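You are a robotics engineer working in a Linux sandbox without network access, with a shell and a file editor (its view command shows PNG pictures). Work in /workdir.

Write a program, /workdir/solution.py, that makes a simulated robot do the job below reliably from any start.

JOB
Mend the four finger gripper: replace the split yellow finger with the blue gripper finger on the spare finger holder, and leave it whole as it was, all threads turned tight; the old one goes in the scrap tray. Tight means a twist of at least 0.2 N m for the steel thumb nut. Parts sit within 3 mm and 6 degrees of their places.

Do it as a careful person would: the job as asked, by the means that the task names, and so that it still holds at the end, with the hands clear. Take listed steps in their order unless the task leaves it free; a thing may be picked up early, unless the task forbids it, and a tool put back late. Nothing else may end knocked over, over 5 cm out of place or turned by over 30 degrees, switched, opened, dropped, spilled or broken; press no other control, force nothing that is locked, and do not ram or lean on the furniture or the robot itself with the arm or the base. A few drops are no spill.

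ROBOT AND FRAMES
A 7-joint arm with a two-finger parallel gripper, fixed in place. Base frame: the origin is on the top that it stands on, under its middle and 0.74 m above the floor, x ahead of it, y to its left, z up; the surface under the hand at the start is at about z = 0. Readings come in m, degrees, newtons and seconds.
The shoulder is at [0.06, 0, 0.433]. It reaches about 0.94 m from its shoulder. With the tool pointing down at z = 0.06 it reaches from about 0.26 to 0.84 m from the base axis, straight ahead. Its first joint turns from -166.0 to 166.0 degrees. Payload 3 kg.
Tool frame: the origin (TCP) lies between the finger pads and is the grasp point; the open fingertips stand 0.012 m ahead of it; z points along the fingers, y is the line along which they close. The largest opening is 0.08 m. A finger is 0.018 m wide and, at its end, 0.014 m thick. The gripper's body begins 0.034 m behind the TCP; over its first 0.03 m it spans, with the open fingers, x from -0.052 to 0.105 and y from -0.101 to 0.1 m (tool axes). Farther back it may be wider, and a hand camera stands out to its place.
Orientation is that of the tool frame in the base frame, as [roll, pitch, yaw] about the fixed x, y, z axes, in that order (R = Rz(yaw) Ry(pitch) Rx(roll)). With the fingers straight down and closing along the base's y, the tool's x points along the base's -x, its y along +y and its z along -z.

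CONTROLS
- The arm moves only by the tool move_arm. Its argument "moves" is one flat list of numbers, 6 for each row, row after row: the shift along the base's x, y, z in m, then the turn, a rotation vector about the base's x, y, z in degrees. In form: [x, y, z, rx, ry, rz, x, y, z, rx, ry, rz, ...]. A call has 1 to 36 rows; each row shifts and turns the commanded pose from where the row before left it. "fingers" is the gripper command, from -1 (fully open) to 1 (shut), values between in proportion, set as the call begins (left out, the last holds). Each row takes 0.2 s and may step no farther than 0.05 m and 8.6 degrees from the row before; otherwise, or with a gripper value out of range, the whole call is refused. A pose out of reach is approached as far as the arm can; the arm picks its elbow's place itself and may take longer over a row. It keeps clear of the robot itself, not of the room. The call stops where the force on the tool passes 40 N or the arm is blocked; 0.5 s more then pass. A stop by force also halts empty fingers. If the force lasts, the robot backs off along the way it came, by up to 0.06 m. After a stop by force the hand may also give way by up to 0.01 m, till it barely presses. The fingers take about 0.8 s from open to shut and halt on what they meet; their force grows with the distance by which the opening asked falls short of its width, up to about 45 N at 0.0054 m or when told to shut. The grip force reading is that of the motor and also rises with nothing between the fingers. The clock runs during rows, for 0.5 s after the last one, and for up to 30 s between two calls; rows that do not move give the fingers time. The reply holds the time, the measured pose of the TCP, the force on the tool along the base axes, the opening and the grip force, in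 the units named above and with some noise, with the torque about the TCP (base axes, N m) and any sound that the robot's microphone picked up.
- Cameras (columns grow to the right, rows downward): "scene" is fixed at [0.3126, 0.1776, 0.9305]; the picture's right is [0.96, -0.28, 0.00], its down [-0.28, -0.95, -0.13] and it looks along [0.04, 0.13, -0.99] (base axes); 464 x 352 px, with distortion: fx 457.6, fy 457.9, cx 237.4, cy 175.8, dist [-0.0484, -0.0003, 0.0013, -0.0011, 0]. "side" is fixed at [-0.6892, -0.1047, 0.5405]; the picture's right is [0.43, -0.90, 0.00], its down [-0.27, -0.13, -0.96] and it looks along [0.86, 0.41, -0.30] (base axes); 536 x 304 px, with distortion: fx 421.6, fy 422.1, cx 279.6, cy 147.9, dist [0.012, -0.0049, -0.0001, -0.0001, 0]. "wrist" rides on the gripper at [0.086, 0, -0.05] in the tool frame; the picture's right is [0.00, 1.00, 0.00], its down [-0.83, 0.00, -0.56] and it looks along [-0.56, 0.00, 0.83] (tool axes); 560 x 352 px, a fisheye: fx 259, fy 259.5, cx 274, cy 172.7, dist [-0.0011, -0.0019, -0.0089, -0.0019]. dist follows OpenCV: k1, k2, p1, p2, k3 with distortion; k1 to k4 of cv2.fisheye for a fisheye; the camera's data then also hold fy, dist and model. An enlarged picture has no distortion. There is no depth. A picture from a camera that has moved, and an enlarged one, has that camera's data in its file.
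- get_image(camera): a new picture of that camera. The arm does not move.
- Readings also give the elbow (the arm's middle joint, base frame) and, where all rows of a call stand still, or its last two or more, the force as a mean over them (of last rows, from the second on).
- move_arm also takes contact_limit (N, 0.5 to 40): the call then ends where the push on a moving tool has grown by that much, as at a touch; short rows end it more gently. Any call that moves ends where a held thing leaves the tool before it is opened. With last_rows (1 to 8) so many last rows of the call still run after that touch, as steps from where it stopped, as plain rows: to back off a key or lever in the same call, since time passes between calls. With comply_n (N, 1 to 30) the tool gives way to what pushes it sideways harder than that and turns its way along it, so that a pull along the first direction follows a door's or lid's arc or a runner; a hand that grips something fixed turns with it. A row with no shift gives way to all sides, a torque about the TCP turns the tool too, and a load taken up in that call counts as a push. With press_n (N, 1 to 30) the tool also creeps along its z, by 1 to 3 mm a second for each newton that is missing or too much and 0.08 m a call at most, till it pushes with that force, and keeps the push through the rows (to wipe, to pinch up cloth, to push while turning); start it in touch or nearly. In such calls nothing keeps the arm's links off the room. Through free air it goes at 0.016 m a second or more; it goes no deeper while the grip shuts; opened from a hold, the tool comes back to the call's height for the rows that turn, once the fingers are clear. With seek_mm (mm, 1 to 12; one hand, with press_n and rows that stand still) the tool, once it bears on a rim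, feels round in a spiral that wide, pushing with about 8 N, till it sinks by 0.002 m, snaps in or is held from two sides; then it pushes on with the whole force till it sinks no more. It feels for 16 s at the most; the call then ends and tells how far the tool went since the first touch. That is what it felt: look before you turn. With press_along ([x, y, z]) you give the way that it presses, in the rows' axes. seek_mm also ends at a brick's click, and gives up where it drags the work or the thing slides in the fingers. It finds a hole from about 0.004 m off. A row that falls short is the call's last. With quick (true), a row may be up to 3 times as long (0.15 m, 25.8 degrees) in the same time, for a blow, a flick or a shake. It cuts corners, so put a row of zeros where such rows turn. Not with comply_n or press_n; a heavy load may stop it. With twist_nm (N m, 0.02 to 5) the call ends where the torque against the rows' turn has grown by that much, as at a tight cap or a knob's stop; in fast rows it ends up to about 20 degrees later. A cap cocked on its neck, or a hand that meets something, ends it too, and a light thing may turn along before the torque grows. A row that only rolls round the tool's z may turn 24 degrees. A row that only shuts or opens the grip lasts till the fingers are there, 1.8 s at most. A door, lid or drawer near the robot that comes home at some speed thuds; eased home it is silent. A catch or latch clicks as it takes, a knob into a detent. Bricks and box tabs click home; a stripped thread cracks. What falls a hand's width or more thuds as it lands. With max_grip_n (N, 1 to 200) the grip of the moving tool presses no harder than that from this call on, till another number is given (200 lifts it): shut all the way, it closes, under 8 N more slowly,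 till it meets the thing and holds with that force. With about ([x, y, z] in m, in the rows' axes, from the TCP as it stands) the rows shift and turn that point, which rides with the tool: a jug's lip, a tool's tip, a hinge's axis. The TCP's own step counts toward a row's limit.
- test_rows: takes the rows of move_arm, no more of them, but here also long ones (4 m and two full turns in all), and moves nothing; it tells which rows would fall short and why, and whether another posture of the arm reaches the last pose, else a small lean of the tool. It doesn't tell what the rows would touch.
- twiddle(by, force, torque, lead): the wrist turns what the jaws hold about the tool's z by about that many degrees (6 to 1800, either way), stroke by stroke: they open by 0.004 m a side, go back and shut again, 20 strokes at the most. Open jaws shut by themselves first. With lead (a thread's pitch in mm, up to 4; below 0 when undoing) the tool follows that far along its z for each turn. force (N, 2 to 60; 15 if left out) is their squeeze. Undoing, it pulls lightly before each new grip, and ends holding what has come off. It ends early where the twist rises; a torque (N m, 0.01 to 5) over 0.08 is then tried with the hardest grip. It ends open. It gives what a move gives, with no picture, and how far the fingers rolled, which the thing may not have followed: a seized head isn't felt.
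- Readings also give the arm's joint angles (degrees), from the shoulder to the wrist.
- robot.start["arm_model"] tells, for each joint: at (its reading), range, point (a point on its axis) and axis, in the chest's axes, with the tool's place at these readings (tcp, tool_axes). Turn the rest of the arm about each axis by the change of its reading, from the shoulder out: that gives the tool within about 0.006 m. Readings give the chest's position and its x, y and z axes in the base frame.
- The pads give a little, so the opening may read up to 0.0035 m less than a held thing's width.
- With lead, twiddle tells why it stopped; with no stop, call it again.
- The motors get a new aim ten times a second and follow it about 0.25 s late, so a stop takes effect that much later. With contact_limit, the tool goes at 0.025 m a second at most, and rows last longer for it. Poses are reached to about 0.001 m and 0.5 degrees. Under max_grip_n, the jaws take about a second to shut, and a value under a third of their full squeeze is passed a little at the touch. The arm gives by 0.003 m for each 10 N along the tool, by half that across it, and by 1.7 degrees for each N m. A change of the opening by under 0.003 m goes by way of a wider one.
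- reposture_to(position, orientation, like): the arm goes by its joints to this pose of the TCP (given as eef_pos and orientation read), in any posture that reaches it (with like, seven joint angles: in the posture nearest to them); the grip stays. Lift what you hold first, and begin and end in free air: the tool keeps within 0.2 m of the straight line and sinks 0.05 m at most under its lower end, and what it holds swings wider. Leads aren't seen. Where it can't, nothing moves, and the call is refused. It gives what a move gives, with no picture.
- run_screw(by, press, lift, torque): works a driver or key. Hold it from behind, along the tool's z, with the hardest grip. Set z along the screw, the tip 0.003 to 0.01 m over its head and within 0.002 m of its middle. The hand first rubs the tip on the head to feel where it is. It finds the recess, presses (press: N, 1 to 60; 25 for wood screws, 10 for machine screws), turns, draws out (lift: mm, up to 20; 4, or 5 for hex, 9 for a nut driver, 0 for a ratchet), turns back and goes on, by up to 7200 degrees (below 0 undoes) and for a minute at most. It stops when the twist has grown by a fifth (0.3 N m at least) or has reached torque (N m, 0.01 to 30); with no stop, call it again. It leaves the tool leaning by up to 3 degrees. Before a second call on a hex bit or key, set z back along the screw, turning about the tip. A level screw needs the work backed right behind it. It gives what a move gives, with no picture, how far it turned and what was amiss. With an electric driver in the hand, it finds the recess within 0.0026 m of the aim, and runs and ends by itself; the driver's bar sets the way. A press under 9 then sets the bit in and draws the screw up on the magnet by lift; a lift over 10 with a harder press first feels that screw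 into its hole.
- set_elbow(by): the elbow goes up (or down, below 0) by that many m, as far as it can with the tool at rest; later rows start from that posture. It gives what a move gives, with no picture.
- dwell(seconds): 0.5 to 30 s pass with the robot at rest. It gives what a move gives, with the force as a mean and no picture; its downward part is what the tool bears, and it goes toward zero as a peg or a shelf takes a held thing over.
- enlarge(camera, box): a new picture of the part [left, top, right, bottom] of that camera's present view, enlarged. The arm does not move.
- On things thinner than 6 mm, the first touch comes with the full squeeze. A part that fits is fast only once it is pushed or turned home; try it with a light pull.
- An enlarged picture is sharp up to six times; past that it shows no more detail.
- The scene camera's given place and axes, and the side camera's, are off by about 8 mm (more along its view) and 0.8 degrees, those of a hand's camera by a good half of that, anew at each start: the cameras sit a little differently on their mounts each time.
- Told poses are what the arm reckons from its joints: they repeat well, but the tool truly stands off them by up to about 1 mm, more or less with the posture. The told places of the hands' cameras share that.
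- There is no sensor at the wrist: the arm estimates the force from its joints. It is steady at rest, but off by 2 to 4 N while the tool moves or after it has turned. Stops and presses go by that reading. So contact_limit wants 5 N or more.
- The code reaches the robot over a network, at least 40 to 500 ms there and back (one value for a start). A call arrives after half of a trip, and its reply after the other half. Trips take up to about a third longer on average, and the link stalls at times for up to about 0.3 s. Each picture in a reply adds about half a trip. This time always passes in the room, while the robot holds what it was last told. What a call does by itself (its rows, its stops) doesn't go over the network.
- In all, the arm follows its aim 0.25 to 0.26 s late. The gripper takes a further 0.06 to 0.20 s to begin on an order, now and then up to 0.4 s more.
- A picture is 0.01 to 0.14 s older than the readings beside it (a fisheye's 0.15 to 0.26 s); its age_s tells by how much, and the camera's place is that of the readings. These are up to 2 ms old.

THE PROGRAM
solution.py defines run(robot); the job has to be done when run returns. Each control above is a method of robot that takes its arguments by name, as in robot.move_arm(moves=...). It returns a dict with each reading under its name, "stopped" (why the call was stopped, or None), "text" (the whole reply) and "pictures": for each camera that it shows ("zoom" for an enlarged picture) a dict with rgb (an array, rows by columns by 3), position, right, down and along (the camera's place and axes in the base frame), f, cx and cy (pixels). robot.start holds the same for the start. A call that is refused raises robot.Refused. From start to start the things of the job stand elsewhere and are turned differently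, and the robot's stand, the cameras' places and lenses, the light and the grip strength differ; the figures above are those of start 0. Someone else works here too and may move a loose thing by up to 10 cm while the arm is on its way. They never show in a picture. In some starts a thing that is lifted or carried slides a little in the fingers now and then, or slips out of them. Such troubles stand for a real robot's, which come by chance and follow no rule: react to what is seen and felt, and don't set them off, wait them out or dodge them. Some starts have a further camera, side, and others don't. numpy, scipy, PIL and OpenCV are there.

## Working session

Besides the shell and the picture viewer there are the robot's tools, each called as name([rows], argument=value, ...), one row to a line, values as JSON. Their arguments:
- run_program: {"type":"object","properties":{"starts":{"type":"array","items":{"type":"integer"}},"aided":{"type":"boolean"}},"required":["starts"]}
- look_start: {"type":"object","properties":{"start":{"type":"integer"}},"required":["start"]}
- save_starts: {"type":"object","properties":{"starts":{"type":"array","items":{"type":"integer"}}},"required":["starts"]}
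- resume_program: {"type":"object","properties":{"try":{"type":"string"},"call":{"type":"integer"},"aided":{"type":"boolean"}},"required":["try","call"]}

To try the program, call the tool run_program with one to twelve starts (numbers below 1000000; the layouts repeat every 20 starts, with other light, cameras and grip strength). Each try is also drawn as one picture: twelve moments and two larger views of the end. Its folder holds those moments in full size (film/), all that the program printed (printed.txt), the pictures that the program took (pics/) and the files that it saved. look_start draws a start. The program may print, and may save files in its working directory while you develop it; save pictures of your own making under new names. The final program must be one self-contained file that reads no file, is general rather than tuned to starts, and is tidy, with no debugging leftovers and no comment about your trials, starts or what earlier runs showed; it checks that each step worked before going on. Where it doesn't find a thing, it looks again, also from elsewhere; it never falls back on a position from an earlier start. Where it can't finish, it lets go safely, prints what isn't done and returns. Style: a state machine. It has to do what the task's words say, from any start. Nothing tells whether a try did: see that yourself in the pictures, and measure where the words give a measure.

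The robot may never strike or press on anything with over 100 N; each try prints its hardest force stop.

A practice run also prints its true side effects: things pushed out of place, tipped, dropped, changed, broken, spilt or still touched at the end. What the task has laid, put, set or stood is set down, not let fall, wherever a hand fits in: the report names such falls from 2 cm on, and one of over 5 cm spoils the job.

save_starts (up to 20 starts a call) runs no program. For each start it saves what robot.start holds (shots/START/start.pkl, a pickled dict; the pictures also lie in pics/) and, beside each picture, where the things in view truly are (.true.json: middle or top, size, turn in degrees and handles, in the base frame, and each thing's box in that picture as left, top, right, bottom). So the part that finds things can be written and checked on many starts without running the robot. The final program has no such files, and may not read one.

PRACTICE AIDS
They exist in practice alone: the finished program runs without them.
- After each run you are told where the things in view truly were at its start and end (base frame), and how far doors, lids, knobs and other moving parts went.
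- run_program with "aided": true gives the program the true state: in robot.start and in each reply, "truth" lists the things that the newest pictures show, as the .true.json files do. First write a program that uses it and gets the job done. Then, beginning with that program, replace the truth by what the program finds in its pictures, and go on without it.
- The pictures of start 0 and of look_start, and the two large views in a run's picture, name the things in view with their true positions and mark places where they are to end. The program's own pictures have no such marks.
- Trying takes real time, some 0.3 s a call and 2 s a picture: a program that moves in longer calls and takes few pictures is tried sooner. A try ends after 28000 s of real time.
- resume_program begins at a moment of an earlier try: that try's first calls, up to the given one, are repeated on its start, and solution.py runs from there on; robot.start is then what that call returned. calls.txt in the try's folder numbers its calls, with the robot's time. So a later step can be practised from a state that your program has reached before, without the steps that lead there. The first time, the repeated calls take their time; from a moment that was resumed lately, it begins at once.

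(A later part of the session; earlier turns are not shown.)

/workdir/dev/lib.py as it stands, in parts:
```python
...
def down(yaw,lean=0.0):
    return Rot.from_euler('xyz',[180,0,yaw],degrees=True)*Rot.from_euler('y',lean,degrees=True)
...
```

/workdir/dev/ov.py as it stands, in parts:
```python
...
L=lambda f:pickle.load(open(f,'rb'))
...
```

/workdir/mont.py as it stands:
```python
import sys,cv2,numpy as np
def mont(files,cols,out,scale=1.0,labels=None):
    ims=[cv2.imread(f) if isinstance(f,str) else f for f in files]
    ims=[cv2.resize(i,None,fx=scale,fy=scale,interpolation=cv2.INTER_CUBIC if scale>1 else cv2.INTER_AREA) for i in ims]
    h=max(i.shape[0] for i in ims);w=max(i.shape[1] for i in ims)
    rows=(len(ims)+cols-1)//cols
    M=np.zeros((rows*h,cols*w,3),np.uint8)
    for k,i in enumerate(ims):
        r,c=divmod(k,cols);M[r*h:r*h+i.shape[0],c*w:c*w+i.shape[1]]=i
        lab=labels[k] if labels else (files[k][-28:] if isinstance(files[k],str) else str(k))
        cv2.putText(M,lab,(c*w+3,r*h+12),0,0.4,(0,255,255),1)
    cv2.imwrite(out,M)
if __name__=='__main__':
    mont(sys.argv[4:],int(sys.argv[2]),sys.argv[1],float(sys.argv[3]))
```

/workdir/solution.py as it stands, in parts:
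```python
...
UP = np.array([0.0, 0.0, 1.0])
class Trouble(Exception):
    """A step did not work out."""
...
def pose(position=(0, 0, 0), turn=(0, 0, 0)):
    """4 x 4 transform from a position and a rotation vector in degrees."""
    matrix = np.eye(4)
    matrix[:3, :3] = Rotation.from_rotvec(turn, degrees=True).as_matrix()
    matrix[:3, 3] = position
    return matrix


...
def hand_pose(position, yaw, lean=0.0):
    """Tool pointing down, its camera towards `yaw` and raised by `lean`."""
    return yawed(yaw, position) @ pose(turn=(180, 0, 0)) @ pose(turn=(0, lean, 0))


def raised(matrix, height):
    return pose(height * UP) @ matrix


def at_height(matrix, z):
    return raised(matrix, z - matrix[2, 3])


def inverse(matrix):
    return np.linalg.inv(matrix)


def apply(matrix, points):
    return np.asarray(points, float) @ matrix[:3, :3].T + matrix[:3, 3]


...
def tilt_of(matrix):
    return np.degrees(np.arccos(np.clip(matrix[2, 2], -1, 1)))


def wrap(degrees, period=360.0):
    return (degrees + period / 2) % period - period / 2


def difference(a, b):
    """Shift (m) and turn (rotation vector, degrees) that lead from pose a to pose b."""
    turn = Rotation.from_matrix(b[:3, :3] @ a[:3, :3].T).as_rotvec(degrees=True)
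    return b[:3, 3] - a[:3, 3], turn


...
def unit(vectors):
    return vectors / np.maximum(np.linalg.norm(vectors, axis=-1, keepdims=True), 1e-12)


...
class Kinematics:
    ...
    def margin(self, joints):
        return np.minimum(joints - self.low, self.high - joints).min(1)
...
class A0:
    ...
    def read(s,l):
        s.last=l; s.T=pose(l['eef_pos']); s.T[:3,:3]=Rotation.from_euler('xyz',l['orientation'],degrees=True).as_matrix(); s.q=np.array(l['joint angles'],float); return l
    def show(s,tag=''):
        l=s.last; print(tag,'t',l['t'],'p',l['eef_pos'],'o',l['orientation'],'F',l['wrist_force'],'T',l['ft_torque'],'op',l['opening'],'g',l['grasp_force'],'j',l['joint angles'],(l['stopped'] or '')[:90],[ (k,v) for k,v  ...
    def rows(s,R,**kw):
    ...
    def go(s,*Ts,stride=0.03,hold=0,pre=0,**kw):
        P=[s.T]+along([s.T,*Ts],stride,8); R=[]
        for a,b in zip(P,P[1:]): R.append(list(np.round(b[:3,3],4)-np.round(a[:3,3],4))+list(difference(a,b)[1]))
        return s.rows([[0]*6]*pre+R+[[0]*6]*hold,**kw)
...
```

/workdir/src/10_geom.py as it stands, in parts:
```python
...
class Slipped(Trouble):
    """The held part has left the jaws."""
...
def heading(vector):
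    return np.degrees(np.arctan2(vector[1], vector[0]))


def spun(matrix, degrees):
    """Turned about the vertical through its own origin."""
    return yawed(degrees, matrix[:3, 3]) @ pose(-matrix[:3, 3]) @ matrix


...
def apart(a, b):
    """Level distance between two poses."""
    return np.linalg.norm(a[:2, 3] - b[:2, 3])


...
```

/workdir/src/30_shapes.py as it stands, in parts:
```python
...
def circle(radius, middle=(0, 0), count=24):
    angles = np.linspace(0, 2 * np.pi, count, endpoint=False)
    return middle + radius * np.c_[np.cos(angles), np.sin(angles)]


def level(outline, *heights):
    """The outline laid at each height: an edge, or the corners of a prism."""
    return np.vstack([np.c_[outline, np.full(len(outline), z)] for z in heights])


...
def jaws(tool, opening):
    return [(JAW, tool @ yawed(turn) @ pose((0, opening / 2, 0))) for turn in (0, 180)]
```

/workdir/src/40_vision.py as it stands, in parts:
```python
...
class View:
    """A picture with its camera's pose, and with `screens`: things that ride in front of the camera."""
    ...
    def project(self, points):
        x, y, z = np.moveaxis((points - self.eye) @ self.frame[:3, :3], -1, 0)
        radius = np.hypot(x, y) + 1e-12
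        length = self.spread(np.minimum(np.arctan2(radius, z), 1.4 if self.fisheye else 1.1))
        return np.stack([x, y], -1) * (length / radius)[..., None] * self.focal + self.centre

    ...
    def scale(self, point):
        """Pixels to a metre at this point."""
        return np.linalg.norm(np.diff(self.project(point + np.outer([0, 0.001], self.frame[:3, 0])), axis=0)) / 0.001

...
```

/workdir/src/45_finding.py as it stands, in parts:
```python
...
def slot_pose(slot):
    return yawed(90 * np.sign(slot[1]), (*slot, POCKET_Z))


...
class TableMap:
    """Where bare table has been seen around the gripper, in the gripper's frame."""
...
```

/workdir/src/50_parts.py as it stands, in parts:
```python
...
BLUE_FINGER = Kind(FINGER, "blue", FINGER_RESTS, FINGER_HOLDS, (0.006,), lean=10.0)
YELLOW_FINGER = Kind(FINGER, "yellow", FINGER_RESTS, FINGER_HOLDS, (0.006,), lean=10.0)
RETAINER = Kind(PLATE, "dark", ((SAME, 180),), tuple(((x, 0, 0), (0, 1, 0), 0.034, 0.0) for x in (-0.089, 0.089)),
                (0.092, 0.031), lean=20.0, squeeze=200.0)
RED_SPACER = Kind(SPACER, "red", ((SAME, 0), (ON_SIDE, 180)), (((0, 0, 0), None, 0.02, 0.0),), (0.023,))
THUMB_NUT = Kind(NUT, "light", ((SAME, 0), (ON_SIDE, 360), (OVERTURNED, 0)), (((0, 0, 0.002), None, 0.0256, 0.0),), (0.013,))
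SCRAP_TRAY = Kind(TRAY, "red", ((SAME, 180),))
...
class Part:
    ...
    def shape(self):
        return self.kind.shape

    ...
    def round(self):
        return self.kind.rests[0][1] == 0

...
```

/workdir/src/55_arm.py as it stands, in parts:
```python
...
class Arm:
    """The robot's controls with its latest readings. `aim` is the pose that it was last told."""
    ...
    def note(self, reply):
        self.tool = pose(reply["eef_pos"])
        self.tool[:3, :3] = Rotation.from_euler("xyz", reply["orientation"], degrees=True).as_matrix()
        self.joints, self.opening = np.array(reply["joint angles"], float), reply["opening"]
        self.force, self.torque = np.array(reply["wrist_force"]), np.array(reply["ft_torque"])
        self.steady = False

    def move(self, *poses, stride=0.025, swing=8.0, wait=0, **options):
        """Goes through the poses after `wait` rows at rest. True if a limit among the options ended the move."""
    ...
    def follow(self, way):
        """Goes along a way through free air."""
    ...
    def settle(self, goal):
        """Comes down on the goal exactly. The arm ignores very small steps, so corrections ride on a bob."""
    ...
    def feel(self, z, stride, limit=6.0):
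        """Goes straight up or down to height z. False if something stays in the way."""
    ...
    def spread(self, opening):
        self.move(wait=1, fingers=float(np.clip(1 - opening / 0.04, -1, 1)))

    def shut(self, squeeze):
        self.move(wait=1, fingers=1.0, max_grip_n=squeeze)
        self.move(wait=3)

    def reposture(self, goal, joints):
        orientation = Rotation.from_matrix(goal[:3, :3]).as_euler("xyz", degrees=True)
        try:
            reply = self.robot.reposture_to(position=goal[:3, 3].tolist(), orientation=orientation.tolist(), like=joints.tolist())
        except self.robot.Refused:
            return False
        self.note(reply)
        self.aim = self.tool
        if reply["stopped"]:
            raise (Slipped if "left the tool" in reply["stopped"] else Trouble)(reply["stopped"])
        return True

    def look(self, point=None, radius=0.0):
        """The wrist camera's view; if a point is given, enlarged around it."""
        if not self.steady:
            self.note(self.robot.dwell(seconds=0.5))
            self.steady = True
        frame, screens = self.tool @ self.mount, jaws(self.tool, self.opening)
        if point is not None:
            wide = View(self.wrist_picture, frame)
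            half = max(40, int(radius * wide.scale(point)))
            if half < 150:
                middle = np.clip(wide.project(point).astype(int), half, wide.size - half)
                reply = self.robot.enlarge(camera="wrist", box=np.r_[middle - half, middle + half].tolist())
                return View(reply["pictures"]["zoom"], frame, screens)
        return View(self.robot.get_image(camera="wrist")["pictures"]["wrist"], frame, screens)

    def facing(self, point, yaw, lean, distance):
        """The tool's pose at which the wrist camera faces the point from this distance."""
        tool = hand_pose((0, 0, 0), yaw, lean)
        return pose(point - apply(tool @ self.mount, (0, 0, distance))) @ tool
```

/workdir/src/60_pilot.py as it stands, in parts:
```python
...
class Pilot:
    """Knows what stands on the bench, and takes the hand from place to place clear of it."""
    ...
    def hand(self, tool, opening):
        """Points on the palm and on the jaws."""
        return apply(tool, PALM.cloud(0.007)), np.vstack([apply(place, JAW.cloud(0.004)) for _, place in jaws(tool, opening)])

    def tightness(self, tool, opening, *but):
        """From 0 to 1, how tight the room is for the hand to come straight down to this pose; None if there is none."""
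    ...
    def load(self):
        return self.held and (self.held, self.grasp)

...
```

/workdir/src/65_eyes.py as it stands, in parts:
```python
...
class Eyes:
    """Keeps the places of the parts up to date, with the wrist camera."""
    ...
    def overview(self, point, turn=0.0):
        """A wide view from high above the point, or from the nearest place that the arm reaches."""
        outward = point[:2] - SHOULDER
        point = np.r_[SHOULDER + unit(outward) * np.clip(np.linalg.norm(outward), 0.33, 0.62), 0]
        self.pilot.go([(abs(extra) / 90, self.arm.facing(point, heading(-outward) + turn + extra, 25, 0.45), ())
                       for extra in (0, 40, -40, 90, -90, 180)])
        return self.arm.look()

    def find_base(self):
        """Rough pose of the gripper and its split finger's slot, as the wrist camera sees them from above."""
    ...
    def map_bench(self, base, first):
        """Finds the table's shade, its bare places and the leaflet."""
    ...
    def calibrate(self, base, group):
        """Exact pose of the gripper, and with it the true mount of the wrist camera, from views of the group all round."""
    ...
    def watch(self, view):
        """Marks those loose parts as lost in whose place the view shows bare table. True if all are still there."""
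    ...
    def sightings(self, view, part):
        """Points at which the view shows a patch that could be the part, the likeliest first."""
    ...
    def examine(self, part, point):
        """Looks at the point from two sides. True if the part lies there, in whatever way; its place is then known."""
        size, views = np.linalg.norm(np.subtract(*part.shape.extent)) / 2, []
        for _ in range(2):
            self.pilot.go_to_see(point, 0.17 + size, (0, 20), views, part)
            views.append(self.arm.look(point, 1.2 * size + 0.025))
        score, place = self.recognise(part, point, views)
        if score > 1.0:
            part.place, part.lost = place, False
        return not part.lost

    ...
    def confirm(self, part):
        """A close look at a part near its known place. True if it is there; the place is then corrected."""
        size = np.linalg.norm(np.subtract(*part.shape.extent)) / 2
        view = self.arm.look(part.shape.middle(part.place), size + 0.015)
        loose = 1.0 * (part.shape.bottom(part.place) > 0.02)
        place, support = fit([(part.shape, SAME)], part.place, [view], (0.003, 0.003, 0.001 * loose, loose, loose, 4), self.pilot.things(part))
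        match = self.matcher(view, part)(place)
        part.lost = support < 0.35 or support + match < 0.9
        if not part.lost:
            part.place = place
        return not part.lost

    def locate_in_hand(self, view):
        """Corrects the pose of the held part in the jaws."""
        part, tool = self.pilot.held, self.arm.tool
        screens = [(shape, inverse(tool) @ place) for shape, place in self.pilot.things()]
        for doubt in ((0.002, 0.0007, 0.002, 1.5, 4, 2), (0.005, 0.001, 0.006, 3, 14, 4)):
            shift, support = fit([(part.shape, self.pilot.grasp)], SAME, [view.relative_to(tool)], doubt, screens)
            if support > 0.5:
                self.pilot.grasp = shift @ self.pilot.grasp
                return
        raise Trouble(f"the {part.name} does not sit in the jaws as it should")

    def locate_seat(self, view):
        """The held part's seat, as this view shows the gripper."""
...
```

```bash
cd /workdir; python3 - <<'E'
s=open('src/55_arm.py').read()
a=s.index('    def look('); b=s.index('    def facing(')
s=s[:a]+'''    def look(self, points=None, margin=0.0):
        """The wrist camera's view; if points are given, enlarged to show just them and a margin."""
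        if not self.steady:
            self.note(self.robot.dwell(seconds=0.5))
            self.steady = True
        frame, screens = self.tool @ self.mount, jaws(self.tool, self.opening)
        if points is not None:
            wide = View(self.wrist_picture, frame)
            pixels = wide.project(points)
            half = max(40, int(np.ptp(pixels, axis=0).max() / 2 + margin * wide.scale(points.mean(0))))
            if half < 150:
                middle = np.clip((pixels.min(0) + pixels.max(0)).astype(int) // 2, half, wide.size - half)
                reply = self.robot.enlarge(camera="wrist", box=np.r_[middle - half, middle + half].tolist())
                return View(reply["pictures"]["zoom"], frame, screens)
        return View(self.robot.get_image(camera="wrist")["pictures"]["wrist"], frame, screens)

'''+s[b:]
open('src/55_arm.py','w').write(s)
s=open('src/65_eyes.py').read()
s=s.replace("self.arm.look(point, 1.2 * size + 0.025)","self.arm.look(point[None], 1.2 * size + 0.025)")
s=s.replace('''        size = np.linalg.norm(np.subtract(*part.shape.extent)) / 2
        view = self.arm.look(part.shape.middle(part.place), size + 0.015)
''','''        view = self.arm.look(apply(part.place, part.shape.vertices), 0.015)
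''')
open('src/65_eyes.py','w').write(s)
s=open('src/50_parts.py').read()
s=s.replace("lean=20.0, squeeze","lean=26.0, squeeze")
open('src/50_parts.py','w').write(s)
E
cat > src/70_plans.py <<'E'


# ---------------------------------------------------------------- choosing grips and places

SLACK = 0.014     # by how much the jaws open wider than a part
SWEEP = 30.0      # degrees that the hand turns a nut to either side


def levelled(place):
    """Upright, by the least turn."""
    axis = np.cross(place[:3, 2], UP)
    return pose(place[:3, 3], unit(axis) * tilt_of(place)) @ pose(-place[:3, 3]) @ place


def tip_depth(lean):
    """How far the jaws reach below the grasp point."""
    return 0.012 * np.cos(np.radians(lean)) + 0.009 * abs(np.sin(np.radians(lean)))


class Planner:
    """Lists ways to grip a part and to put it down, each with a cost, the cheapest first."""

    def __init__(self, pilot, eyes, tray):
        self.pilot, self.eyes, self.tray = pilot, eyes, tray

    def inward(self, part):
        """The hand's yaw at a stud: with the camera over the gripper, the palm leans clear of its fingers."""
        return heading(self.eyes.base[:3, 3] - part.seat[:3, 3])

    def above(self, tool, load, least):
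        """The pose over `tool`, at least `least` higher, at which hand and load are above all loose parts."""
        lowest = min(points[:, 2].min() for points in self.pilot.hand(tool, 0))
        if load:
            lowest = min(lowest, load[0].shape.bottom(tool @ load[1]))
        return raised(tool, max(least, LOW + 0.004 - lowest))

    def grips(self, part, to_turn_over):
        """Cost, tool pose and width of each free grip on the part."""
        place, options = part.place, []
        cloud = apply(place, part.shape.cloud(0.005))
        usual = self.inward(part) if part.round else heading(SHOULDER - place[:2, 3])
        for point, closing, width, cost in part.kind.holds:
            centre = apply(place, point)
            bottom = cloud[np.linalg.norm(cloud[:, :2] - centre[:2], axis=1) < 0.02, 2].min()
            if closing is None and abs(place[2, 2]) > 0.8:
                yaws = usual + np.arange(0, 1 if part.kind is THUMB_NUT and part.mounted else 360, 24)
            else:
                line = unit(np.cross(place[:3, 2], UP)) if closing is None else place[:3, :3] @ closing
                yaws = heading(line) + np.array((90, -90) if abs(line[2]) < 0.4 else ())
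            for yaw, lean in product(yaws, (-26, -15, 35, 46) if to_turn_over else (part.kind.lean, 35, 0, -15)):
                tool = hand_pose((*centre[:2], max(centre[2], bottom + 0.0012 + tip_depth(lean))), yaw, lean)
                behind = not to_turn_over and (part.shape.middle(place) - centre)[:2] @ tool[:2, 0] < -0.03
                awkward = 0 if to_turn_over else abs(lean - part.kind.lean) / 15 + 2 * behind
                options.append((cost + awkward + abs(wrap(yaw - usual)) / 120, tool, width))
        for cost, tool, width in sorted(options, key=lambda option: option[0]):
            if (tight := self.pilot.tightness(tool, width + SLACK, *[part] * to_turn_over)) is not None:
                yield cost + tight, tool, width

    def with_room(self, part, grasp, width, options, gap):
        """Those of the options (cost, place) at which the part keeps `gap` from other things and the hand has room."""
        for cost, place in sorted(options, key=lambda option: option[0]):
            if gap and self.pilot.gap(apply(raised(place, 0.005), part.shape.cloud(0.005)), part) < gap:
                continue
            if (tight := self.pilot.tightness(place @ inverse(grasp), width + SLACK, part)) is not None:
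                yield cost + tight, place

    def on_seat(self, part, tool, grasp, width):
        if tilt_of(tool @ grasp) > 30:
            return []
        options = [(0.0, part.seat)]
        if part.round:
            turn = self.inward(part) - heading((part.seat @ inverse(grasp))[:3, 0])
            options = [(abs(extra) / 40, spun(part.seat, turn + extra)) for extra in (0, 20, -20, 180)]
        return self.with_room(part, grasp, width, options, 0)

    def in_tray(self, part, tool, grasp, width):
        options, held = [], tool @ grasp
        for spin in range(-180, 180, 30):
            place = spun(levelled(held) if tilt_of(held) < 30 else held, spin)
            place = pose(self.tray.place[:3, 3] - part.shape.middle(place)) @ place
            options.append((abs(spin) / 90, raised(place, TRAY_FLOOR - part.shape.bottom(place))))
        return self.with_room(part, grasp, width, options, 0.004)

    def on_table(self, part, tool, grasp, width):
        """Places on the bare table near by. A part that lies wrongly comes to rest one quarter turn nearer to upright."""
        held = tool @ grasp
        rest = self.turned_over(part, tool, grasp, width) if tilt_of(held) > 30 else levelled(held)
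        if rest is None:
            return []
        if tilt_of(held) <= 30:
            rest = raised(rest, -part.shape.bottom(rest))
        steps = np.arange(-0.4, 0.41, 0.025)
        spots = apply(self.eyes.base, [(x, y, 0) for x in steps for y in steps])[:, :2]
        reach = np.linalg.norm(spots - SHOULDER, axis=1)
        costs = 7 * np.linalg.norm(spots - held[:2, 3], axis=1) + 15 * np.maximum(0, np.abs(reach - 0.48) - 0.1)
        costs += 12 * np.maximum(0, 0.12 - np.linalg.norm(spots - self.tray.place[:2, 3], axis=1))
        if part.shape is FINGER:
            costs += 30 * np.maximum(0, 0.18 - np.linalg.norm(spots - self.eyes.base[:2, 3], axis=1))
        spins = (0, 30, -30, 60, -60, 90, -90)
        places = [pose((*-rest[:2, 3], 0)) @ spun(rest, spin) for spin in spins]
        outlines = np.array([apply(place, part.shape.vertices[::3]) for place in places])
        room = self.eyes.map.room(outlines[:, None] + np.c_[spots, np.zeros(len(spots))][:, None]).min(2)
        options = [(costs[j] + abs(spins[i]) / 90 + 30 * max(0, 0.05 - room[i, j]), pose((*spots[j], 0)) @ places[i])
                   for i, j in np.argwhere((room > 0.015) & (np.abs(reach - 0.5) < 0.22))]
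        return self.with_room(part, grasp, width, options, 0.025)

    def turned_over(self, part, tool, grasp, width):
        """The pose just over the table from which the part, let go, settles a quarter turn nearer to upright."""
        wanted = 90 if tilt_of(tool @ grasp) > 135 else 0
        lean = np.degrees(np.arctan2(tool[2, 0], -tool[2, 2]))
        options = []
        for new_lean in range(-60, 81, 2):
            turned = tool @ pose(turn=(0, new_lean - lean, 0))
            short = abs(tilt_of(turned @ grasp) - wanted)
            palm, tips = self.pilot.hand(turned, width + SLACK)
            bottom = part.shape.bottom(turned @ grasp)
            floor = min(bottom, palm[:, 2].min() - 0.0035, tips[:, 2].min() - 0.001)
            if short < (3 if part.shape is FINGER else 20 if wanted == 0 else 14) and bottom - floor < 0.007:
                options.append((short + 1500 * (bottom - floor), raised(turned @ grasp, -floor)))
        return min(options, key=lambda option: option[0], default=(0, None))[1]
E
cat > src/80_job.py <<'E'


# ---------------------------------------------------------------- the job

PITCH = 0.00125     # of the studs' thread
THREAD = 0.0075     # length over which a nut runs on it
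NUDGES = [(0, 0), (0, 0), *circle(0.0006, count=4), *circle(0.0011, count=6)]


class Job:
    """The state machine. Each state is a method that returns the next one."""

    def __init__(self, robot):
        self.arm = Arm(robot)
        self.pilot = Pilot(self.arm, robot.start)
        self.eyes = Eyes(self.arm, self.pilot)
        self.tray = Part("scrap tray", SCRAP_TRAY, lost=True)
        self.planner = Planner(self.pilot, self.eyes, self.tray)
        self.parts, self.views = [], []     # the gripper's parts in the order of assembly; wide views not yet out of date
        self.scrap = self.due = self.part = self.width = self.target = None
        self.setbacks = 0

    def run(self, state):
        while state:
            try:
                state = state()
            except Trouble as trouble:
                print(f"{state.__name__}: {trouble}")
                if isinstance(trouble, Slipped):
                    self.forget_held()
                self.setbacks += 1
                state = None if state == self.give_up else self.recover if self.setbacks < 25 else self.give_up

    def done(self, part):
        if part.lost or part is self.pilot.held:
            return False
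        if part is self.scrap:
            inside = apply(inverse(self.tray.place) @ part.place, part.shape.vertices)
            return (np.abs(inside[:, :2]) < (0.074, 0.054)).all() and inside[:, 2].min() < 0.01
        return part.seated and (part.tight or part.kind is not THUMB_NUT)

    def forget_held(self):
        if part := self.pilot.held:
            part.place, part.lost, self.pilot.held = self.arm.tool @ self.pilot.grasp, True, None

    def landings(self, part, tool, grasp, width):
        """Cost and pose of the places where the part could go next, and the state that puts it there."""
        if part is self.scrap:
            yield from ((cost, place, self.set_down) for cost, place in self.planner.in_tray(part, tool, grasp, width))
        elif part is self.due:
            yield from ((cost, place, self.insert) for cost, place in self.planner.on_seat(part, tool, grasp, width))
        yield from ((cost + 3, place, self.set_down) for cost, place in self.planner.on_table(part, tool, grasp, width))

    def headroom(self, part, place):
        """How far the part has to rise from this place to be free."""
        over_seat = apart(place, part.seat) < 0.015 and place[2, 3] > 0.05
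        return max(0.015, part.seat[2, 3] + part.kind.entries[0] + 0.012 - place[2, 3]) if over_seat else 0.015

    def sweep(self, part, tool):
        """The poses that the hand goes through if it turns the part here."""
        at_stud = part.kind is THUMB_NUT and apart(tool, part.seat) < 0.015
        return [tool, spun(tool, SWEEP), spun(tool, -SWEEP), tool] if at_stud else [tool]

    # States

    def survey(self):
        """Finds the gripper, the leaflet behind it and the bare table."""
        self.pilot.fixtures, self.pilot.parts, self.pilot.leaflet = [(STAND, SAME)], [], None
        base, split, view = self.eyes.find_base()
        self.views = self.eyes.map_bench(base, view)
        near, far = sorted(STUDS, key=lambda stud: np.linalg.norm(apply(base, (*stud, 0))[:2] - SHOULDER))
        self.scrap = Part("split yellow finger", YELLOW_FINGER, 0, slot_pose(split))
        spare = Part("spare blue finger", BLUE_FINGER, 0, slot_pose(split), lost=True)
        parts = [self.scrap, spare, *(Part("blue finger", BLUE_FINGER, 0, slot_pose(slot)) for slot in SLOTS if slot != split),
                 Part("retainer plate", RETAINER, 1, pose((0, 0, PLATE_Z))),
                 Part("far spacer", RED_SPACER, 2, pose((*far, SPACER_Z))), Part("near spacer", RED_SPACER, 2, pose((*near, SPACER_Z))),
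                 Part("near thumb nut", THUMB_NUT, 3, pose((*near, NUT_Z)), threaded=True),
                 Part("far thumb nut", THUMB_NUT, 3, pose((*far, NUT_Z)), threaded=True)]
        group = [(BODY, SAME)] + [(part.shape, part.seat) for part in parts if part is not spare]
        self.pilot.fixtures = [(STAND, SAME)] + [(shape, base @ place) for shape, place in group]
        self.eyes.calibrate(base, group)
        base = self.eyes.base
        for part in parts:
            part.seat = base @ part.seat
            part.place = None if part.lost else part.seat
        self.pilot.fixtures = [(STAND, SAME), (BODY, base)] + [(STUD, base @ pose((*stud, 0))) for stud in STUDS]
        self.parts, self.pilot.parts = parts, [self.tray, *parts]
        return self.choose

    def choose(self):
        """Decides what comes next: the lowest part that is not in order, or first whatever holds it down."""
        if any(part.lost for part in self.pilot.parts):
            return self.search
        self.views = []
        self.due = next((part for part in self.parts if not self.done(part)), None)
        if self.pilot.held:
            return self.carry
        if self.due is None:
            return self.inspect
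        covered = self.due.mounted or self.due is not self.scrap
        self.part = next((part for part in self.parts[::-1] if covered and part.layer > self.due.layer and part.mounted), self.due)
        self.part.tries += 1
        return self.reach if self.part.tries < 14 else self.give_up

    def search(self):
        """Looks for a lost part, first where it was and then all round."""
        part = next(part for part in self.pilot.parts if part.lost)
        centre = (self.eyes.base if part.place is None else part.place)[:3, 3]
        tour = [(centre, 0), (centre, 60), *((apply(self.eyes.base, (*offset, 0)), 0) for offset in circle(0.2, count=6))]
        tried = []
        for stop in [*self.views, *tour]:
            view = stop if isinstance(stop, View) else self.eyes.overview(*stop)
            points = self.eyes.sightings(view, part)[:3]
            for point in points + [part.shape.middle(part.seat)] * (part.place is not None and part.seat is not None and part.mounted):
                if sum(np.linalg.norm(point - other) < 0.02 for other in tried) < 2:
                    tried.append(point)
                    if self.eyes.examine(part, point):
                        return self.choose
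        print(f"The {part.name} is nowhere to be found.")
        return self.give_up

    def reach(self):
        """Takes the open jaws round the part, by a grip from which it can also be put where it has to go."""
        part, planner, choices = self.part, self.planner, []
        to_turn_over = tilt_of(part.place) > 30 and part is not self.scrap
        for cost, tool, width in islice(planner.grips(part, to_turn_over), 24 if to_turn_over else 5):
            grasp = inverse(tool) @ part.place
            lifted = planner.above(tool, (part, grasp), self.headroom(part, part.place))
            for extra, place, _ in islice(self.landings(part, tool, grasp, width), 3):
                put = place @ inverse(grasp)
                top = max(lifted[2, 3], planner.above(put, (part, grasp), self.headroom(part, place))[2, 3])
                onward = [*self.sweep(part, tool), *arc(at_height(tool, top), at_height(put, top), 0), *self.sweep(part, put)]
                choices.append((cost + extra, planner.above(tool, None, 0.06), onward, grasp, width))
        *_, grasp, self.width = self.pilot.go(choices)
        self.arm.spread(self.width + SLACK)
        if not (self.eyes.watch(self.arm.look()) and self.eyes.confirm(part)):
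            return self.choose
        tool = self.gripping(part, grasp)
        self.arm.follow([at_height(tool, self.arm.tool[2, 3]), raised(tool, 0.032)])
        if not self.arm.feel(tool[2, 3], 0.003):
            part.lost = True
            raise Trouble(f"the jaws met something on their way round the {part.name}")
        if part.kind is THUMB_NUT and part.mounted and part is self.due:
            return self.tighten
        return self.loosen if part.threaded else self.lift

    def gripping(self, part, grasp):
        """The tool's pose for the grip on the part as it is now seen, with the jaws' closing line level."""
        tool, hover = part.place @ inverse(grasp), self.arm.aim
        turn = 0 if part.round and abs(part.place[2, 2]) > 0.8 else wrap(heading(tool[:3, 1]) - heading(hover[:3, 1]))
        return pose(tool[:3, 3] - hover[:3, 3]) @ spun(hover, turn)

    def stroke(self, middle, way, **limits):
        """Turns the nut by one stroke, anticlockwise for way 1. True if a limit ended it."""
        self.arm.move(spun(middle, -way * SWEEP), wait=1, fingers=1 - (self.width + 0.009) / 0.04)
        stopped = self.arm.move(spun(middle, way * SWEEP), wait=1, fingers=1.0, max_grip_n=self.part.kind.squeeze, **limits)
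        if abs(self.arm.opening - self.width) > 0.004:
            self.part.lost = True
            raise Trouble(f"the {self.part.name} is not between the jaws")
        return stopped

    def comes_off(self):
        """Whether the gripped nut follows a light pull."""
        start, z = self.arm.aim, self.arm.tool[2, 3]
        self.arm.move(raised(start, 0.0025), raised(start, 0.0025))
        free = self.arm.tool[2, 3] - z > 0.0015
        self.arm.move(start)
        return free

    def loosen(self):
        """Undoes a nut until it lies loose on the end of its stud."""
        nut, middle = self.part, self.arm.aim
        nut.tight, left = False, nut.seat[2, 3] + THREAD - nut.place[2, 3]
        step = PITCH * 2 * SWEEP / 360
        for strokes in range(1, 70):
            self.stroke(raised(middle, min(strokes * step, left)), 1)
            if strokes * step > left - 0.001 and self.comes_off():
                self.stroke(raised(middle, left), 1)
                self.arm.move(raised(middle, left))
                nut.threaded, nut.place = False, raised(nut.place, left)
                return self.lift
        nut.lost = True
        raise Trouble(f"the {nut.name} does not come loose")

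    def lift(self):
        """Grips the part and draws it straight up until it is free."""
        part, arm = self.part, self.arm
        arm.shut(part.kind.squeeze)
        if abs(arm.opening - self.width) > 0.004:
            part.lost = True
            raise Trouble(f"the {part.name} is not between the jaws")
        grasp = inverse(arm.tool) @ part.place
        self.pilot.held, self.pilot.grasp = part, grasp
        if not arm.feel(arm.tool[2, 3] + self.headroom(part, part.place), 0.004, limit=10):
            part.threaded = part.kind is THUMB_NUT and part.mounted
            self.forget_held()
            raise Trouble(f"the {part.name} does not come free")
        return self.carry

    def carry(self):
        """Takes the held part over its next place, and checks that all is as expected there."""
        part, arm, pilot, choices = self.pilot.held, self.arm, self.pilot, []
        for cost, place, state in islice(self.landings(part, arm.tool, pilot.grasp, self.width), 12):
            put = place @ inverse(pilot.grasp)
            choices.append((cost, self.planner.above(put, pilot.load, self.headroom(part, place) + 0.005), self.sweep(part, put), place, state))
        *_, self.target, state = pilot.go(choices)
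        if abs(arm.opening - self.width) > 0.005:
            raise Slipped(f"the {part.name} is no longer between the jaws")
        if not self.eyes.watch(arm.look()) or part is self.scrap and not self.eyes.confirm(self.tray):
            return self.choose
        return state

    def held_outline(self):
        return apply(self.arm.tool @ self.pilot.grasp, self.pilot.held.shape.vertices)

    def set_down(self):
        """Lowers the held part until the table or the tray takes it."""
        part, arm = self.pilot.held, self.arm
        self.eyes.locate_in_hand(arm.look(self.held_outline(), 0.012))
        put = self.target @ inverse(self.pilot.grasp)
        hovers = part is not self.scrap and (part.shape.bottom(self.target) > 0.001 or tilt_of(self.target) > 2)
        arm.follow([at_height(put, arm.tool[2, 3]), raised(put, 0.03)])
        if arm.feel(put[2, 3] + 0.004, 0.003) and arm.feel(put[2, 3] - 0.006 * (not hovers), 0.001) and not hovers:
            raise Trouble(f"nothing takes the weight of the {part.name}")
        if arm.tool[2, 3] > put[2, 3] + 0.005:
            raise Trouble(f"something is in the way of the {part.name}")
        part.place, part.lost = self.target, hovers
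        return self.release

    def insert(self):
        """Lowers the held part to its seat, lining it up by sight at each place where it has to find its way in."""
        part, arm, eyes = self.pilot.held, self.arm, self.eyes
        spin = difference(part.seat, self.target)[1][2]
        for entry in part.kind.entries:
            for nudge in NUDGES:
                put = spun(part.seat, spin) @ inverse(self.pilot.grasp)
                if not arm.feel(put[2, 3] + entry + 0.016, 0.004, limit=8):
                    raise Trouble(f"the {part.name} is caught")
                view = arm.look(np.vstack([self.held_outline(), apply(part.seat, part.shape.vertices)]), 0.012)
                eyes.locate_in_hand(view)
                put = spun(eyes.locate_seat(view), spin) @ inverse(self.pilot.grasp)
                arm.settle(pose((*nudge, entry + 0.003)) @ put)
                if arm.feel(put[2, 3] + entry - 0.0035, 0.001):
                    break
            else:
                raise Trouble(f"the {part.name} does not go in")
        rest = put[2, 3] + THREAD * (part.kind is THUMB_NUT)
        if arm.tool[2, 3] < rest + 0.006 or arm.feel(rest + 0.003, 0.002):
            arm.feel(rest - 0.004, 0.001)
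        if arm.tool[2, 3] > rest + 0.002:
            raise Trouble(f"the {part.name} does not go down to its seat")
        part.place = raised(spun(part.seat, spin), rest - put[2, 3])
        return self.tighten if part.kind is THUMB_NUT else self.release

    def tighten(self):
        return self.release

    def release(self):
        """Lets go, rises and looks whether the part stands as it should."""
        part, arm = self.part, self.arm
        self.pilot.held = None
        arm.spread(self.width + SLACK)
        if not arm.feel(arm.tool[2, 3] + 0.03, 0.004, limit=8):
            raise Trouble("the hand is caught")
        arm.follow([self.planner.above(arm.tool, None, 0.03)])
        if not part.lost:
            self.eyes.confirm(part)
        return self.choose

    def recover(self):
        """Backs straight out after a setback."""
        arm = self.arm
        if not self.pilot.held:
            arm.spread(max(arm.opening, (self.width or 0) + SLACK))
        arm.feel(max(arm.tool[2, 3] + 0.01, 0.21), 0.004, limit=12)
        return self.choose if self.parts else self.survey

    def inspect(self):
        """A last look at all parts from two sides."""
        return self.finish

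    def finish(self):
        self.arm.follow([at_height(self.arm.tool, max(self.arm.tool[2, 3], 0.28))])
        print("Done: the spare finger is in, both nuts are tight and the split finger is in the scrap tray.")

    def give_up(self):
        print("Not done:", ", ".join(part.name for part in self.parts if not self.done(part)) or "the whole job")


def run(robot):
    job = Job(robot)
    job.run(job.survey)
E
cat > dev/shim.py <<'E'


# ======== development shim
import pickle, time, base64, traceback, sys
np.set_printoptions(precision=4,suppress=True,linewidth=200)
class Proxy:
    def __init__(s,r): s.__dict__.update(r=r,n=0,t=0,last=None,pic=0,truth={},log=open('moves.txt','w'))
    def __getattr__(s,k):
        a=getattr(s.r,k)
        if k in('start','Refused'): return a
        def f(**kw):
            r=a(**kw); s.__dict__['n']+=1
            for t in r.get('truth') or []: pass
            if r.get('truth'): s.__dict__['truth']=r['truth']
            if 't' in r and 'eef_pos' in r:
                s.__dict__['t']=r['t']; s.__dict__['last']=r
                snd=[x for x in r['text'].split('\n') if 'sound' in x or 'hear' in x or 'micro' in x]
                print(s.n,r['t'],k,len(kw.get('moves',[]))//6,{a:b for a,b in kw.items() if a not in('moves','like')},r['eef_pos'],r['orientation'],'F',r['wrist_force'],'T',r['ft_torque'],'op',r['opening'],r['grasp_force'],'j',r['joint angles'],(r['stopped'] or '')[:70],snd or '',file=s.log,flush=True)
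                if snd: print('   sound',s.n,snd)
            return r
        return f
def mm(x): return np.round(np.asarray(x)*1000,1)
def show(P): return '%s yaw %.1f tilt %.1f'%(mm(P[:3,3]),heading(P[:3,0]),tilt_of(P))
PX=None; SAVE=[]
_look=Arm.look
def look(self,*a,**k):
    v=_look(self,*a,**k); v.tool=self.tool; v.n=PX.n; v.opening=self.opening
    if KEEP: pickle.dump(dict(v.__dict__),open('v%04d.pkl'%PX.n,'wb'))
    return v
Arm.look=look
_fit=fit
def fit(parts,place,views,doubt,screens=(),camera_doubt=(0,0)):
    P,q=_fit(parts,place,views,doubt,screens,camera_doubt); who=sys._getframe(1).f_code.co_name
    if who!='recognise':
        c=parts[0][1][:3,3] if who=='locate_in_hand' else np.zeros(3)
        print('   fit',who,[v.n for v in views],'q %.2f'%q,mm(apply(P,c)-apply(place,c)),np.round(difference(place,P)[1],1))
    return P,q
_rec=Eyes.recognise
def rec(self,part,point,views):
    q,P=_rec(self,part,point,views); print('   recognise',part.name,[v.n for v in views],mm(point),'%.2f'%q,P is not None and show(P)); return q,P
Eyes.recognise=rec
_rep=Arm.reposture
def rep(self,goal,j):
    r=_rep(self,goal,j); print('   reposture',j.round(),r); return r
Arm.reposture=rep
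def snapshot(job,name):
    def enc(o):
        if isinstance(o,Shape): return ('G',next(k for k,v in globals().items() if v is o))
        if isinstance(o,Kind): return ('G',next(k for k,v in globals().items() if v is o))
        if isinstance(o,(list,tuple)): return ('L' if isinstance(o,list) else 'T',[enc(x) for x in o])
        if isinstance(o,Proxy): return ('R',)
        if isinstance(o,View): return ('V',None)
        if isinstance(o,TableMap): return ('M',o.base,o.votes.astype(np.float16))
        if isinstance(o,(Job,Arm,Pilot,Eyes,Planner,Part,Kinematics)):
            if id(o) in seen: return ('S',id(o))
            seen.add(id(o)); return ('O',type(o).__name__,id(o),{k:enc(v) for k,v in o.__dict__.items() if k!='views'})
        if isinstance(o,dict) and 'rgb' in o: return ('V',dict(o,rgb=np.zeros(o['rgb'].shape[:2]+(1,),bool)))
        return ('V',o)
    seen=set(); import zlib; open('s%04d_%s.snap'%(PX.n,name),'wb').write(zlib.compress(pickle.dumps(enc(job))))
def restore(data):
    import zlib; made={}
    def dec(e):
        k=e[0]
        if k=='G': return globals()[e[1]]
        if k in'LT': return (list if k=='L' else tuple)(dec(x) for x in e[1])
        if k=='R': return PX
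        if k=='V': return e[1]
        if k=='M': m=TableMap(e[1]); m.votes=e[2].astype(float); return m
        if k=='S': return made[e[1]]
        o=object.__new__(globals()[e[1]]); made[e[2]]=o
        for a,b in e[3].items(): o.__dict__[a]=dec(b)
        return o
    j=dec(pickle.loads(zlib.decompress(data))); j.views=[]; return j
class Halt(Exception): pass
def traced(name):
    f=getattr(Job,name)
    def g(self):
        snapshot(self,name)
        p=self.part
        if name not in('choose',): print('[%d t%.0f cpu%.0f] %s %s'%(PX.n,PX.t,time.process_time(),name,(p.name if p and name not in('search','inspect','finish') else '')), ('-> '+show(self.target)) if name in('set_down','insert') else '')
        if HALT(self,name): raise Halt()
        return f(self)
    g.__name__=name; setattr(Job,name,g)
for n in 'survey choose search reach loosen lift carry set_down insert tighten release recover inspect finish give_up'.split(): traced(n)
def run(robot):
    global PX
    PX=Proxy(robot)
    try:
        if SNAP:
            job=restore(base64.b64decode(SNAP)); PX.__dict__['n']=SNAP_N; PATCH(job); job.run(getattr(job,SNAP_STATE))
        else:
            job=Job(PX); job.run(job.survey)
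    except Halt: print('halted')
    except Exception: traceback.print_exc(file=sys.stdout)
KEEP=True; SNAP=None
HALT=lambda job,name: False
PATCH=lambda job: None
E
cat > build.py <<'E'
"""build.py [final] | [extra=file] [snap=path] [code=...]"""
import sys,glob,base64,os
s=''.join(open(f).read() for f in sorted(glob.glob('src/*.py')))
a=dict(x.split('=',1) if '=' in x else (x,1) for x in sys.argv[1:])
if 'final' not in a:
    s+=open('dev/shim.py').read()
    if 'snap' in a:
        f=glob.glob(a['snap']+'*.snap'); f.sort(key=os.path.getmtime); f=f[-1]; n,st=os.path.basename(f)[1:-5].split('_',1)
        s+='SNAP=%r; SNAP_N=%d; SNAP_STATE=%r\n'%(base64.b64encode(open(f,'rb').read()).decode(),int(n),st); print(f,int(n),st)
    if 'extra' in a: s+=open(a['extra']).read()
    if 'code' in a: s+=a['code']+'\n'
open('solution.py','w').write(s); compile(s,'solution.py','exec')
E
python3 build.py "code=HALT=lambda job,name: name=='reach'"; wc solution.py
```

```text
 1690 10023 86888 solution.py
```

run_program(starts=[1,3])

```text
start 1: the program ran to its end; ended at 7 s after 3 calls; force stops 0; side effects: none; picture: runs/019_start1/film.png
truly, at the start (base frame, m): blue gripper finger middle [0.332, 0.247, 0.115], turned 135.0 degrees; blue gripper finger middle [0.207, 0.304, 0.049], turned 178.0 degrees; blue gripper finger middle [0.368, 0.212, 0.115], turned -45.0 degrees; blue gripper finger middle [0.339, 0.184, 0.115], turned -45.0 degrees; retainer plate middle [0.336, 0.216, 0.076], turned -135.0 degrees; red spacer middle [0.384, 0.264, 0.085], turned -135.0 degrees; red spacer middle [0.288, 0.168, 0.085], turned -135.0 degrees; steel thumb nut middle [0.384, 0.264, 0.097], turned -135.0 degrees; steel thumb nut middle [0.288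, 0.168, 0.097], turned -135.0 degrees; split yellow finger middle [0.304, 0.219, 0.115], turned 135.0 degrees; mend scrap top [0.555, 0.407, 0.004], turned -135.0 degrees; scrap tray middle [0.555, 0.407, 0.015], turned -135.0 degrees; gripper leaflet middle [0.481, 0.005, 0.133], turned -134.0 degrees
truly, at the end (base frame, m): blue gripper finger middle [0.332, 0.247, 0.115], turned 135.0 degrees; blue gripper finger middle [0.207, 0.304, 0.049], turned 178.0 degrees; blue gripper finger middle [0.368, 0.212, 0.115], turned -45.0 degrees; blue gripper finger middle [0.339, 0.184, 0.115], turned -45.0 degrees; retainer plate middle [0.336, 0.216, 0.076], turned -135.0 degrees; red spacer middle [0.384, 0.264, 0.085], turned -135.0 degrees; steel thumb nut middle [0.384, 0.264, 0.097], turned -135.0 degrees; steel thumb nut middle [0.288, 0.168, 0.097], turned -135.0 degrees; split yellow finger middle [0.304, 0.219, 0.115], turned 135.0 degrees; mend scrap top [0.555, 0.407, 0.004], turned -135.0 degrees; gripper leaflet middle [0.481, 0.005, 0.133], turned -134.0 degrees; spare finger holder middle [0.095, 0.117, 0.007], turned -135.0 degrees
[0 t0 cpu0] survey  
Traceback (most recent call last):
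  File "solution.py", line 1684, in run
    job=Job(PX); job.run(job.survey)
                 ~~~~~~~^^^^^^^^^^^^
  File "solution.py", line 1326, in run
    state = state()
  File "solution.py", line 1674, in g
    return f(self)
  File "solution.py", line 1369, in survey
    base, split, view = self.eyes.find_base()
                        ~~~~~~~~~~~~~~~~~~~^^
  File "solution.py", line 1016, in find_base
    view = self.overview(base[:3, 3])
  File "solution.py", line 1007, in overview
    return self.arm.look()
           ~~~~~~~~~~~~~^^
  File "solution.py", line 1620, in look
    if KEEP: pickle.dump(dict(v.__dict__),open('v%04d.pkl'%PX.n,'wb'))
             ~~~~~~~~~~~^^^^^^^^^^^^^^^^^^^^^^^^^^^^^^^^^^^^^^^^^^^^^^
_pickle.PicklingError: Can't pickle <class '<run_path>.Shape'>: import of module '<run_path>' failed

start 3: the program ran to its end; ended at 7 s after 3 calls; force stops 0; side effects: none; picture: runs/019_start3/film.png
truly, at the start (base frame, m): blue gripper finger middle [0.332, 0.247, 0.115], turned 135.0 degrees; blue gripper finger middle [0.342, 0.106, 0.049], turned 106.0 degrees; blue gripper finger middle [0.368, 0.212, 0.115], turned -45.0 degrees; blue gripper finger middle [0.339, 0.184, 0.115], turned -45.0 degrees; retainer plate middle [0.336, 0.216, 0.076], turned -135.0 degrees; red spacer middle [0.384, 0.264, 0.085], turned -135.0 degrees; red spacer middle [0.288, 0.168, 0.085], turned -135.0 degrees; steel thumb nut middle [0.384, 0.264, 0.097], turned -135.0 degrees; steel thumb nut middle [0.288, 0.168, 0.097], turned -135.0 degrees; split yellow finger middle [0.304, 0.219, 0.115], turned 135.0 degrees; mend scrap top [0.555, 0.407, 0.004], turned -135.0 degrees; scrap tray middle [0.555, 0.407, 0.015],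 turned -135.0 degrees; gripper leaflet middle [0.527, 0.063, 0.133], turned -134.0 degrees
truly, at the end (base frame, m): blue gripper finger middle [0.332, 0.247, 0.115], turned 135.0 degrees; blue gripper finger middle [0.342, 0.106, 0.049], turned 106.0 degrees; blue gripper finger middle [0.368, 0.212, 0.115], turned -45.0 degrees; blue gripper finger middle [0.339, 0.184, 0.115], turned -45.0 degrees; retainer plate middle [0.336, 0.216, 0.076], turned -135.0 degrees; red spacer middle [0.384, 0.264, 0.085], turned -135.0 degrees; red spacer middle [0.288, 0.168, 0.085], turned -135.0 degrees; steel thumb nut middle [0.384, 0.264, 0.097], turned -135.0 degrees; steel thumb nut middle [0.288, 0.168, 0.097], turned -135.0 degrees; split yellow finger middle [0.304, 0.219, 0.115], turned 135.0 degrees; mend scrap top [0.555, 0.407, 0.004], turned -135.0 degrees; gripper leaflet middle [0.527, 0.063, 0.133], turned -134.0 degrees; spare finger holder middle [0.095, 0.117, 0.007], turned -135.0 degrees
[0 t0 cpu1] survey  
Traceback (most recent call last):
  File "solution.py", line 1684, in run
    job=Job(PX); job.run(job.survey)
                 ~~~~~~~^^^^^^^^^^^^
  File "solution.py", line 1326, in run
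    state = state()
  File "solution.py", line 1674, in g
    return f(self)
  File "solution.py", line 1369, in survey
    base, split, view = self.eyes.find_base()
                        ~~~~~~~~~~~~~~~~~~~^^
  File "solution.py", line 1016, in find_base
    view = self.overview(base[:3, 3])
  File "solution.py", line 1007, in overview
    return self.arm.look()
           ~~~~~~~~~~~~~^^
  File "solution.py", line 1620, in look
    if KEEP: pickle.dump(dict(v.__dict__),open('v%04d.pkl'%PX.n,'wb'))
             ~~~~~~~~~~~^^^^^^^^^^^^^^^^^^^^^^^^^^^^^^^^^^^^^^^^^^^^^^
_pickle.PicklingError: Can't pickle <class '<run_path>.Shape'>: import of module '<run_path>' failed
```

```bash
cd /workdir; sed -i "s/pickle.dump(dict(v.__dict__),open/pickle.dump(dict(v.__dict__,screens=None),open/" dev/shim.py; cat >> dev/ov.py <<'E'
def LV(f):
    v=object.__new__(View); v.__dict__.update(L(f)); v.screens=jaws(v.tool,v.opening); return v
def SN(path):
    src=open('dev/shim.py').read(); g=globals(); g['PX']=None
    exec(src[src.index('def restore'):src.index('class Halt')],g)
    return restore(open(sorted(glob.glob(path+'*.snap'))[-1],'rb').read())
E
python3 build.py "code=HALT=lambda job,name: name=='reach'"
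```

```text
(no output)
```

run_program(starts=[1])

```text
start 1: the program ran to its end; ended at 56 s after 27 calls; force stops 0; side effects: none; picture: runs/020_start1/film.png
truly, at the start (base frame, m): blue gripper finger middle [0.332, 0.247, 0.115], turned 135.0 degrees; blue gripper finger middle [0.207, 0.304, 0.049], turned 178.0 degrees; blue gripper finger middle [0.368, 0.212, 0.115], turned -45.0 degrees; blue gripper finger middle [0.339, 0.184, 0.115], turned -45.0 degrees; retainer plate middle [0.336, 0.216, 0.076], turned -135.0 degrees; red spacer middle [0.384, 0.264, 0.085], turned -135.0 degrees; red spacer middle [0.288, 0.168, 0.085], turned -135.0 degrees; steel thumb nut middle [0.384, 0.264, 0.097], turned -135.0 degrees; steel thumb nut middle [0.288, 0.168, 0.097], turned -135.0 degrees; split yellow finger middle [0.304, 0.219, 0.115], turned 135.0 degrees; mend scrap top [0.555, 0.407, 0.004], turned -135.0 degrees; scrap tray middle [0.555, 0.407, 0.015], turned -135.0 degrees; gripper leaflet middle [0.481, 0.005, 0.133], turned -134.0 degrees
truly, at the end (base frame, m): blue gripper finger middle [0.332, 0.247, 0.115], turned 135.0 degrees; blue gripper finger middle [0.207, 0.304, 0.049], turned 178.0 degrees; blue gripper finger middle [0.368, 0.212, 0.115], turned -45.0 degrees; blue gripper finger middle [0.339, 0.184, 0.115], turned -45.0 degrees; retainer plate middle [0.336, 0.216, 0.076], turned -135.0 degrees; red spacer middle [0.384, 0.264, 0.085], turned -135.0 degrees; red spacer middle [0.288, 0.168, 0.085], turned -135.0 degrees; steel thumb nut middle [0.384, 0.264, 0.097], turned -135.0 degrees; steel thumb nut middle [0.288, 0.168, 0.097], turned -135.0 degrees; split yellow finger middle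 [0.304, 0.219, 0.115], turned 135.0 degrees; mend scrap top [0.555, 0.407, 0.004], turned -135.0 degrees; gripper leaflet middle [0.481, 0.005, 0.133], turned -134.0 degrees; spare finger holder middle [0.095, 0.117, 0.007], turned -135.0 degrees; scrap tray middle [0.555, 0.407, 0.015], turned -135.0 degrees
[0 t0 cpu0] survey  
   fit calibrate [18, 21, 24, 27] q 0.84 [-2.  -2.   0.2] [0.  0.  0.5]
   fit calibrate [18, 21, 24, 27] q 0.83 [-0.  -0.   0.1] [0. 0. 0.]
[27 t55 cpu4] search  
Traceback (most recent call last):
  File "solution.py", line 1684, in run
    job=Job(PX); job.run(job.survey)
                 ~~~~~~~^^^^^^^^^^^^
  File "solution.py", line 1326, in run
    state = state()
  File "solution.py", line 1674, in g
    return f(self)
  File "solution.py", line 1414, in search
    for point in points + [part.shape.middle(part.seat)] * (part.place is not None and part.seat is not None and part.mounted):
                           ~~~~~~~~~~~~~~~~~^^^^^^^^^^^
  File "solution.py", line 210, in middle
    return apply(place, np.mean(self.extent, 0))
  File "solution.py", line 58, in apply
    return np.asarray(points, float) @ matrix[:3, :3].T + matrix[:3, 3]
                                       ~~~~~~^^^^^^^^
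TypeError: 'NoneType' object is not subscriptable
```

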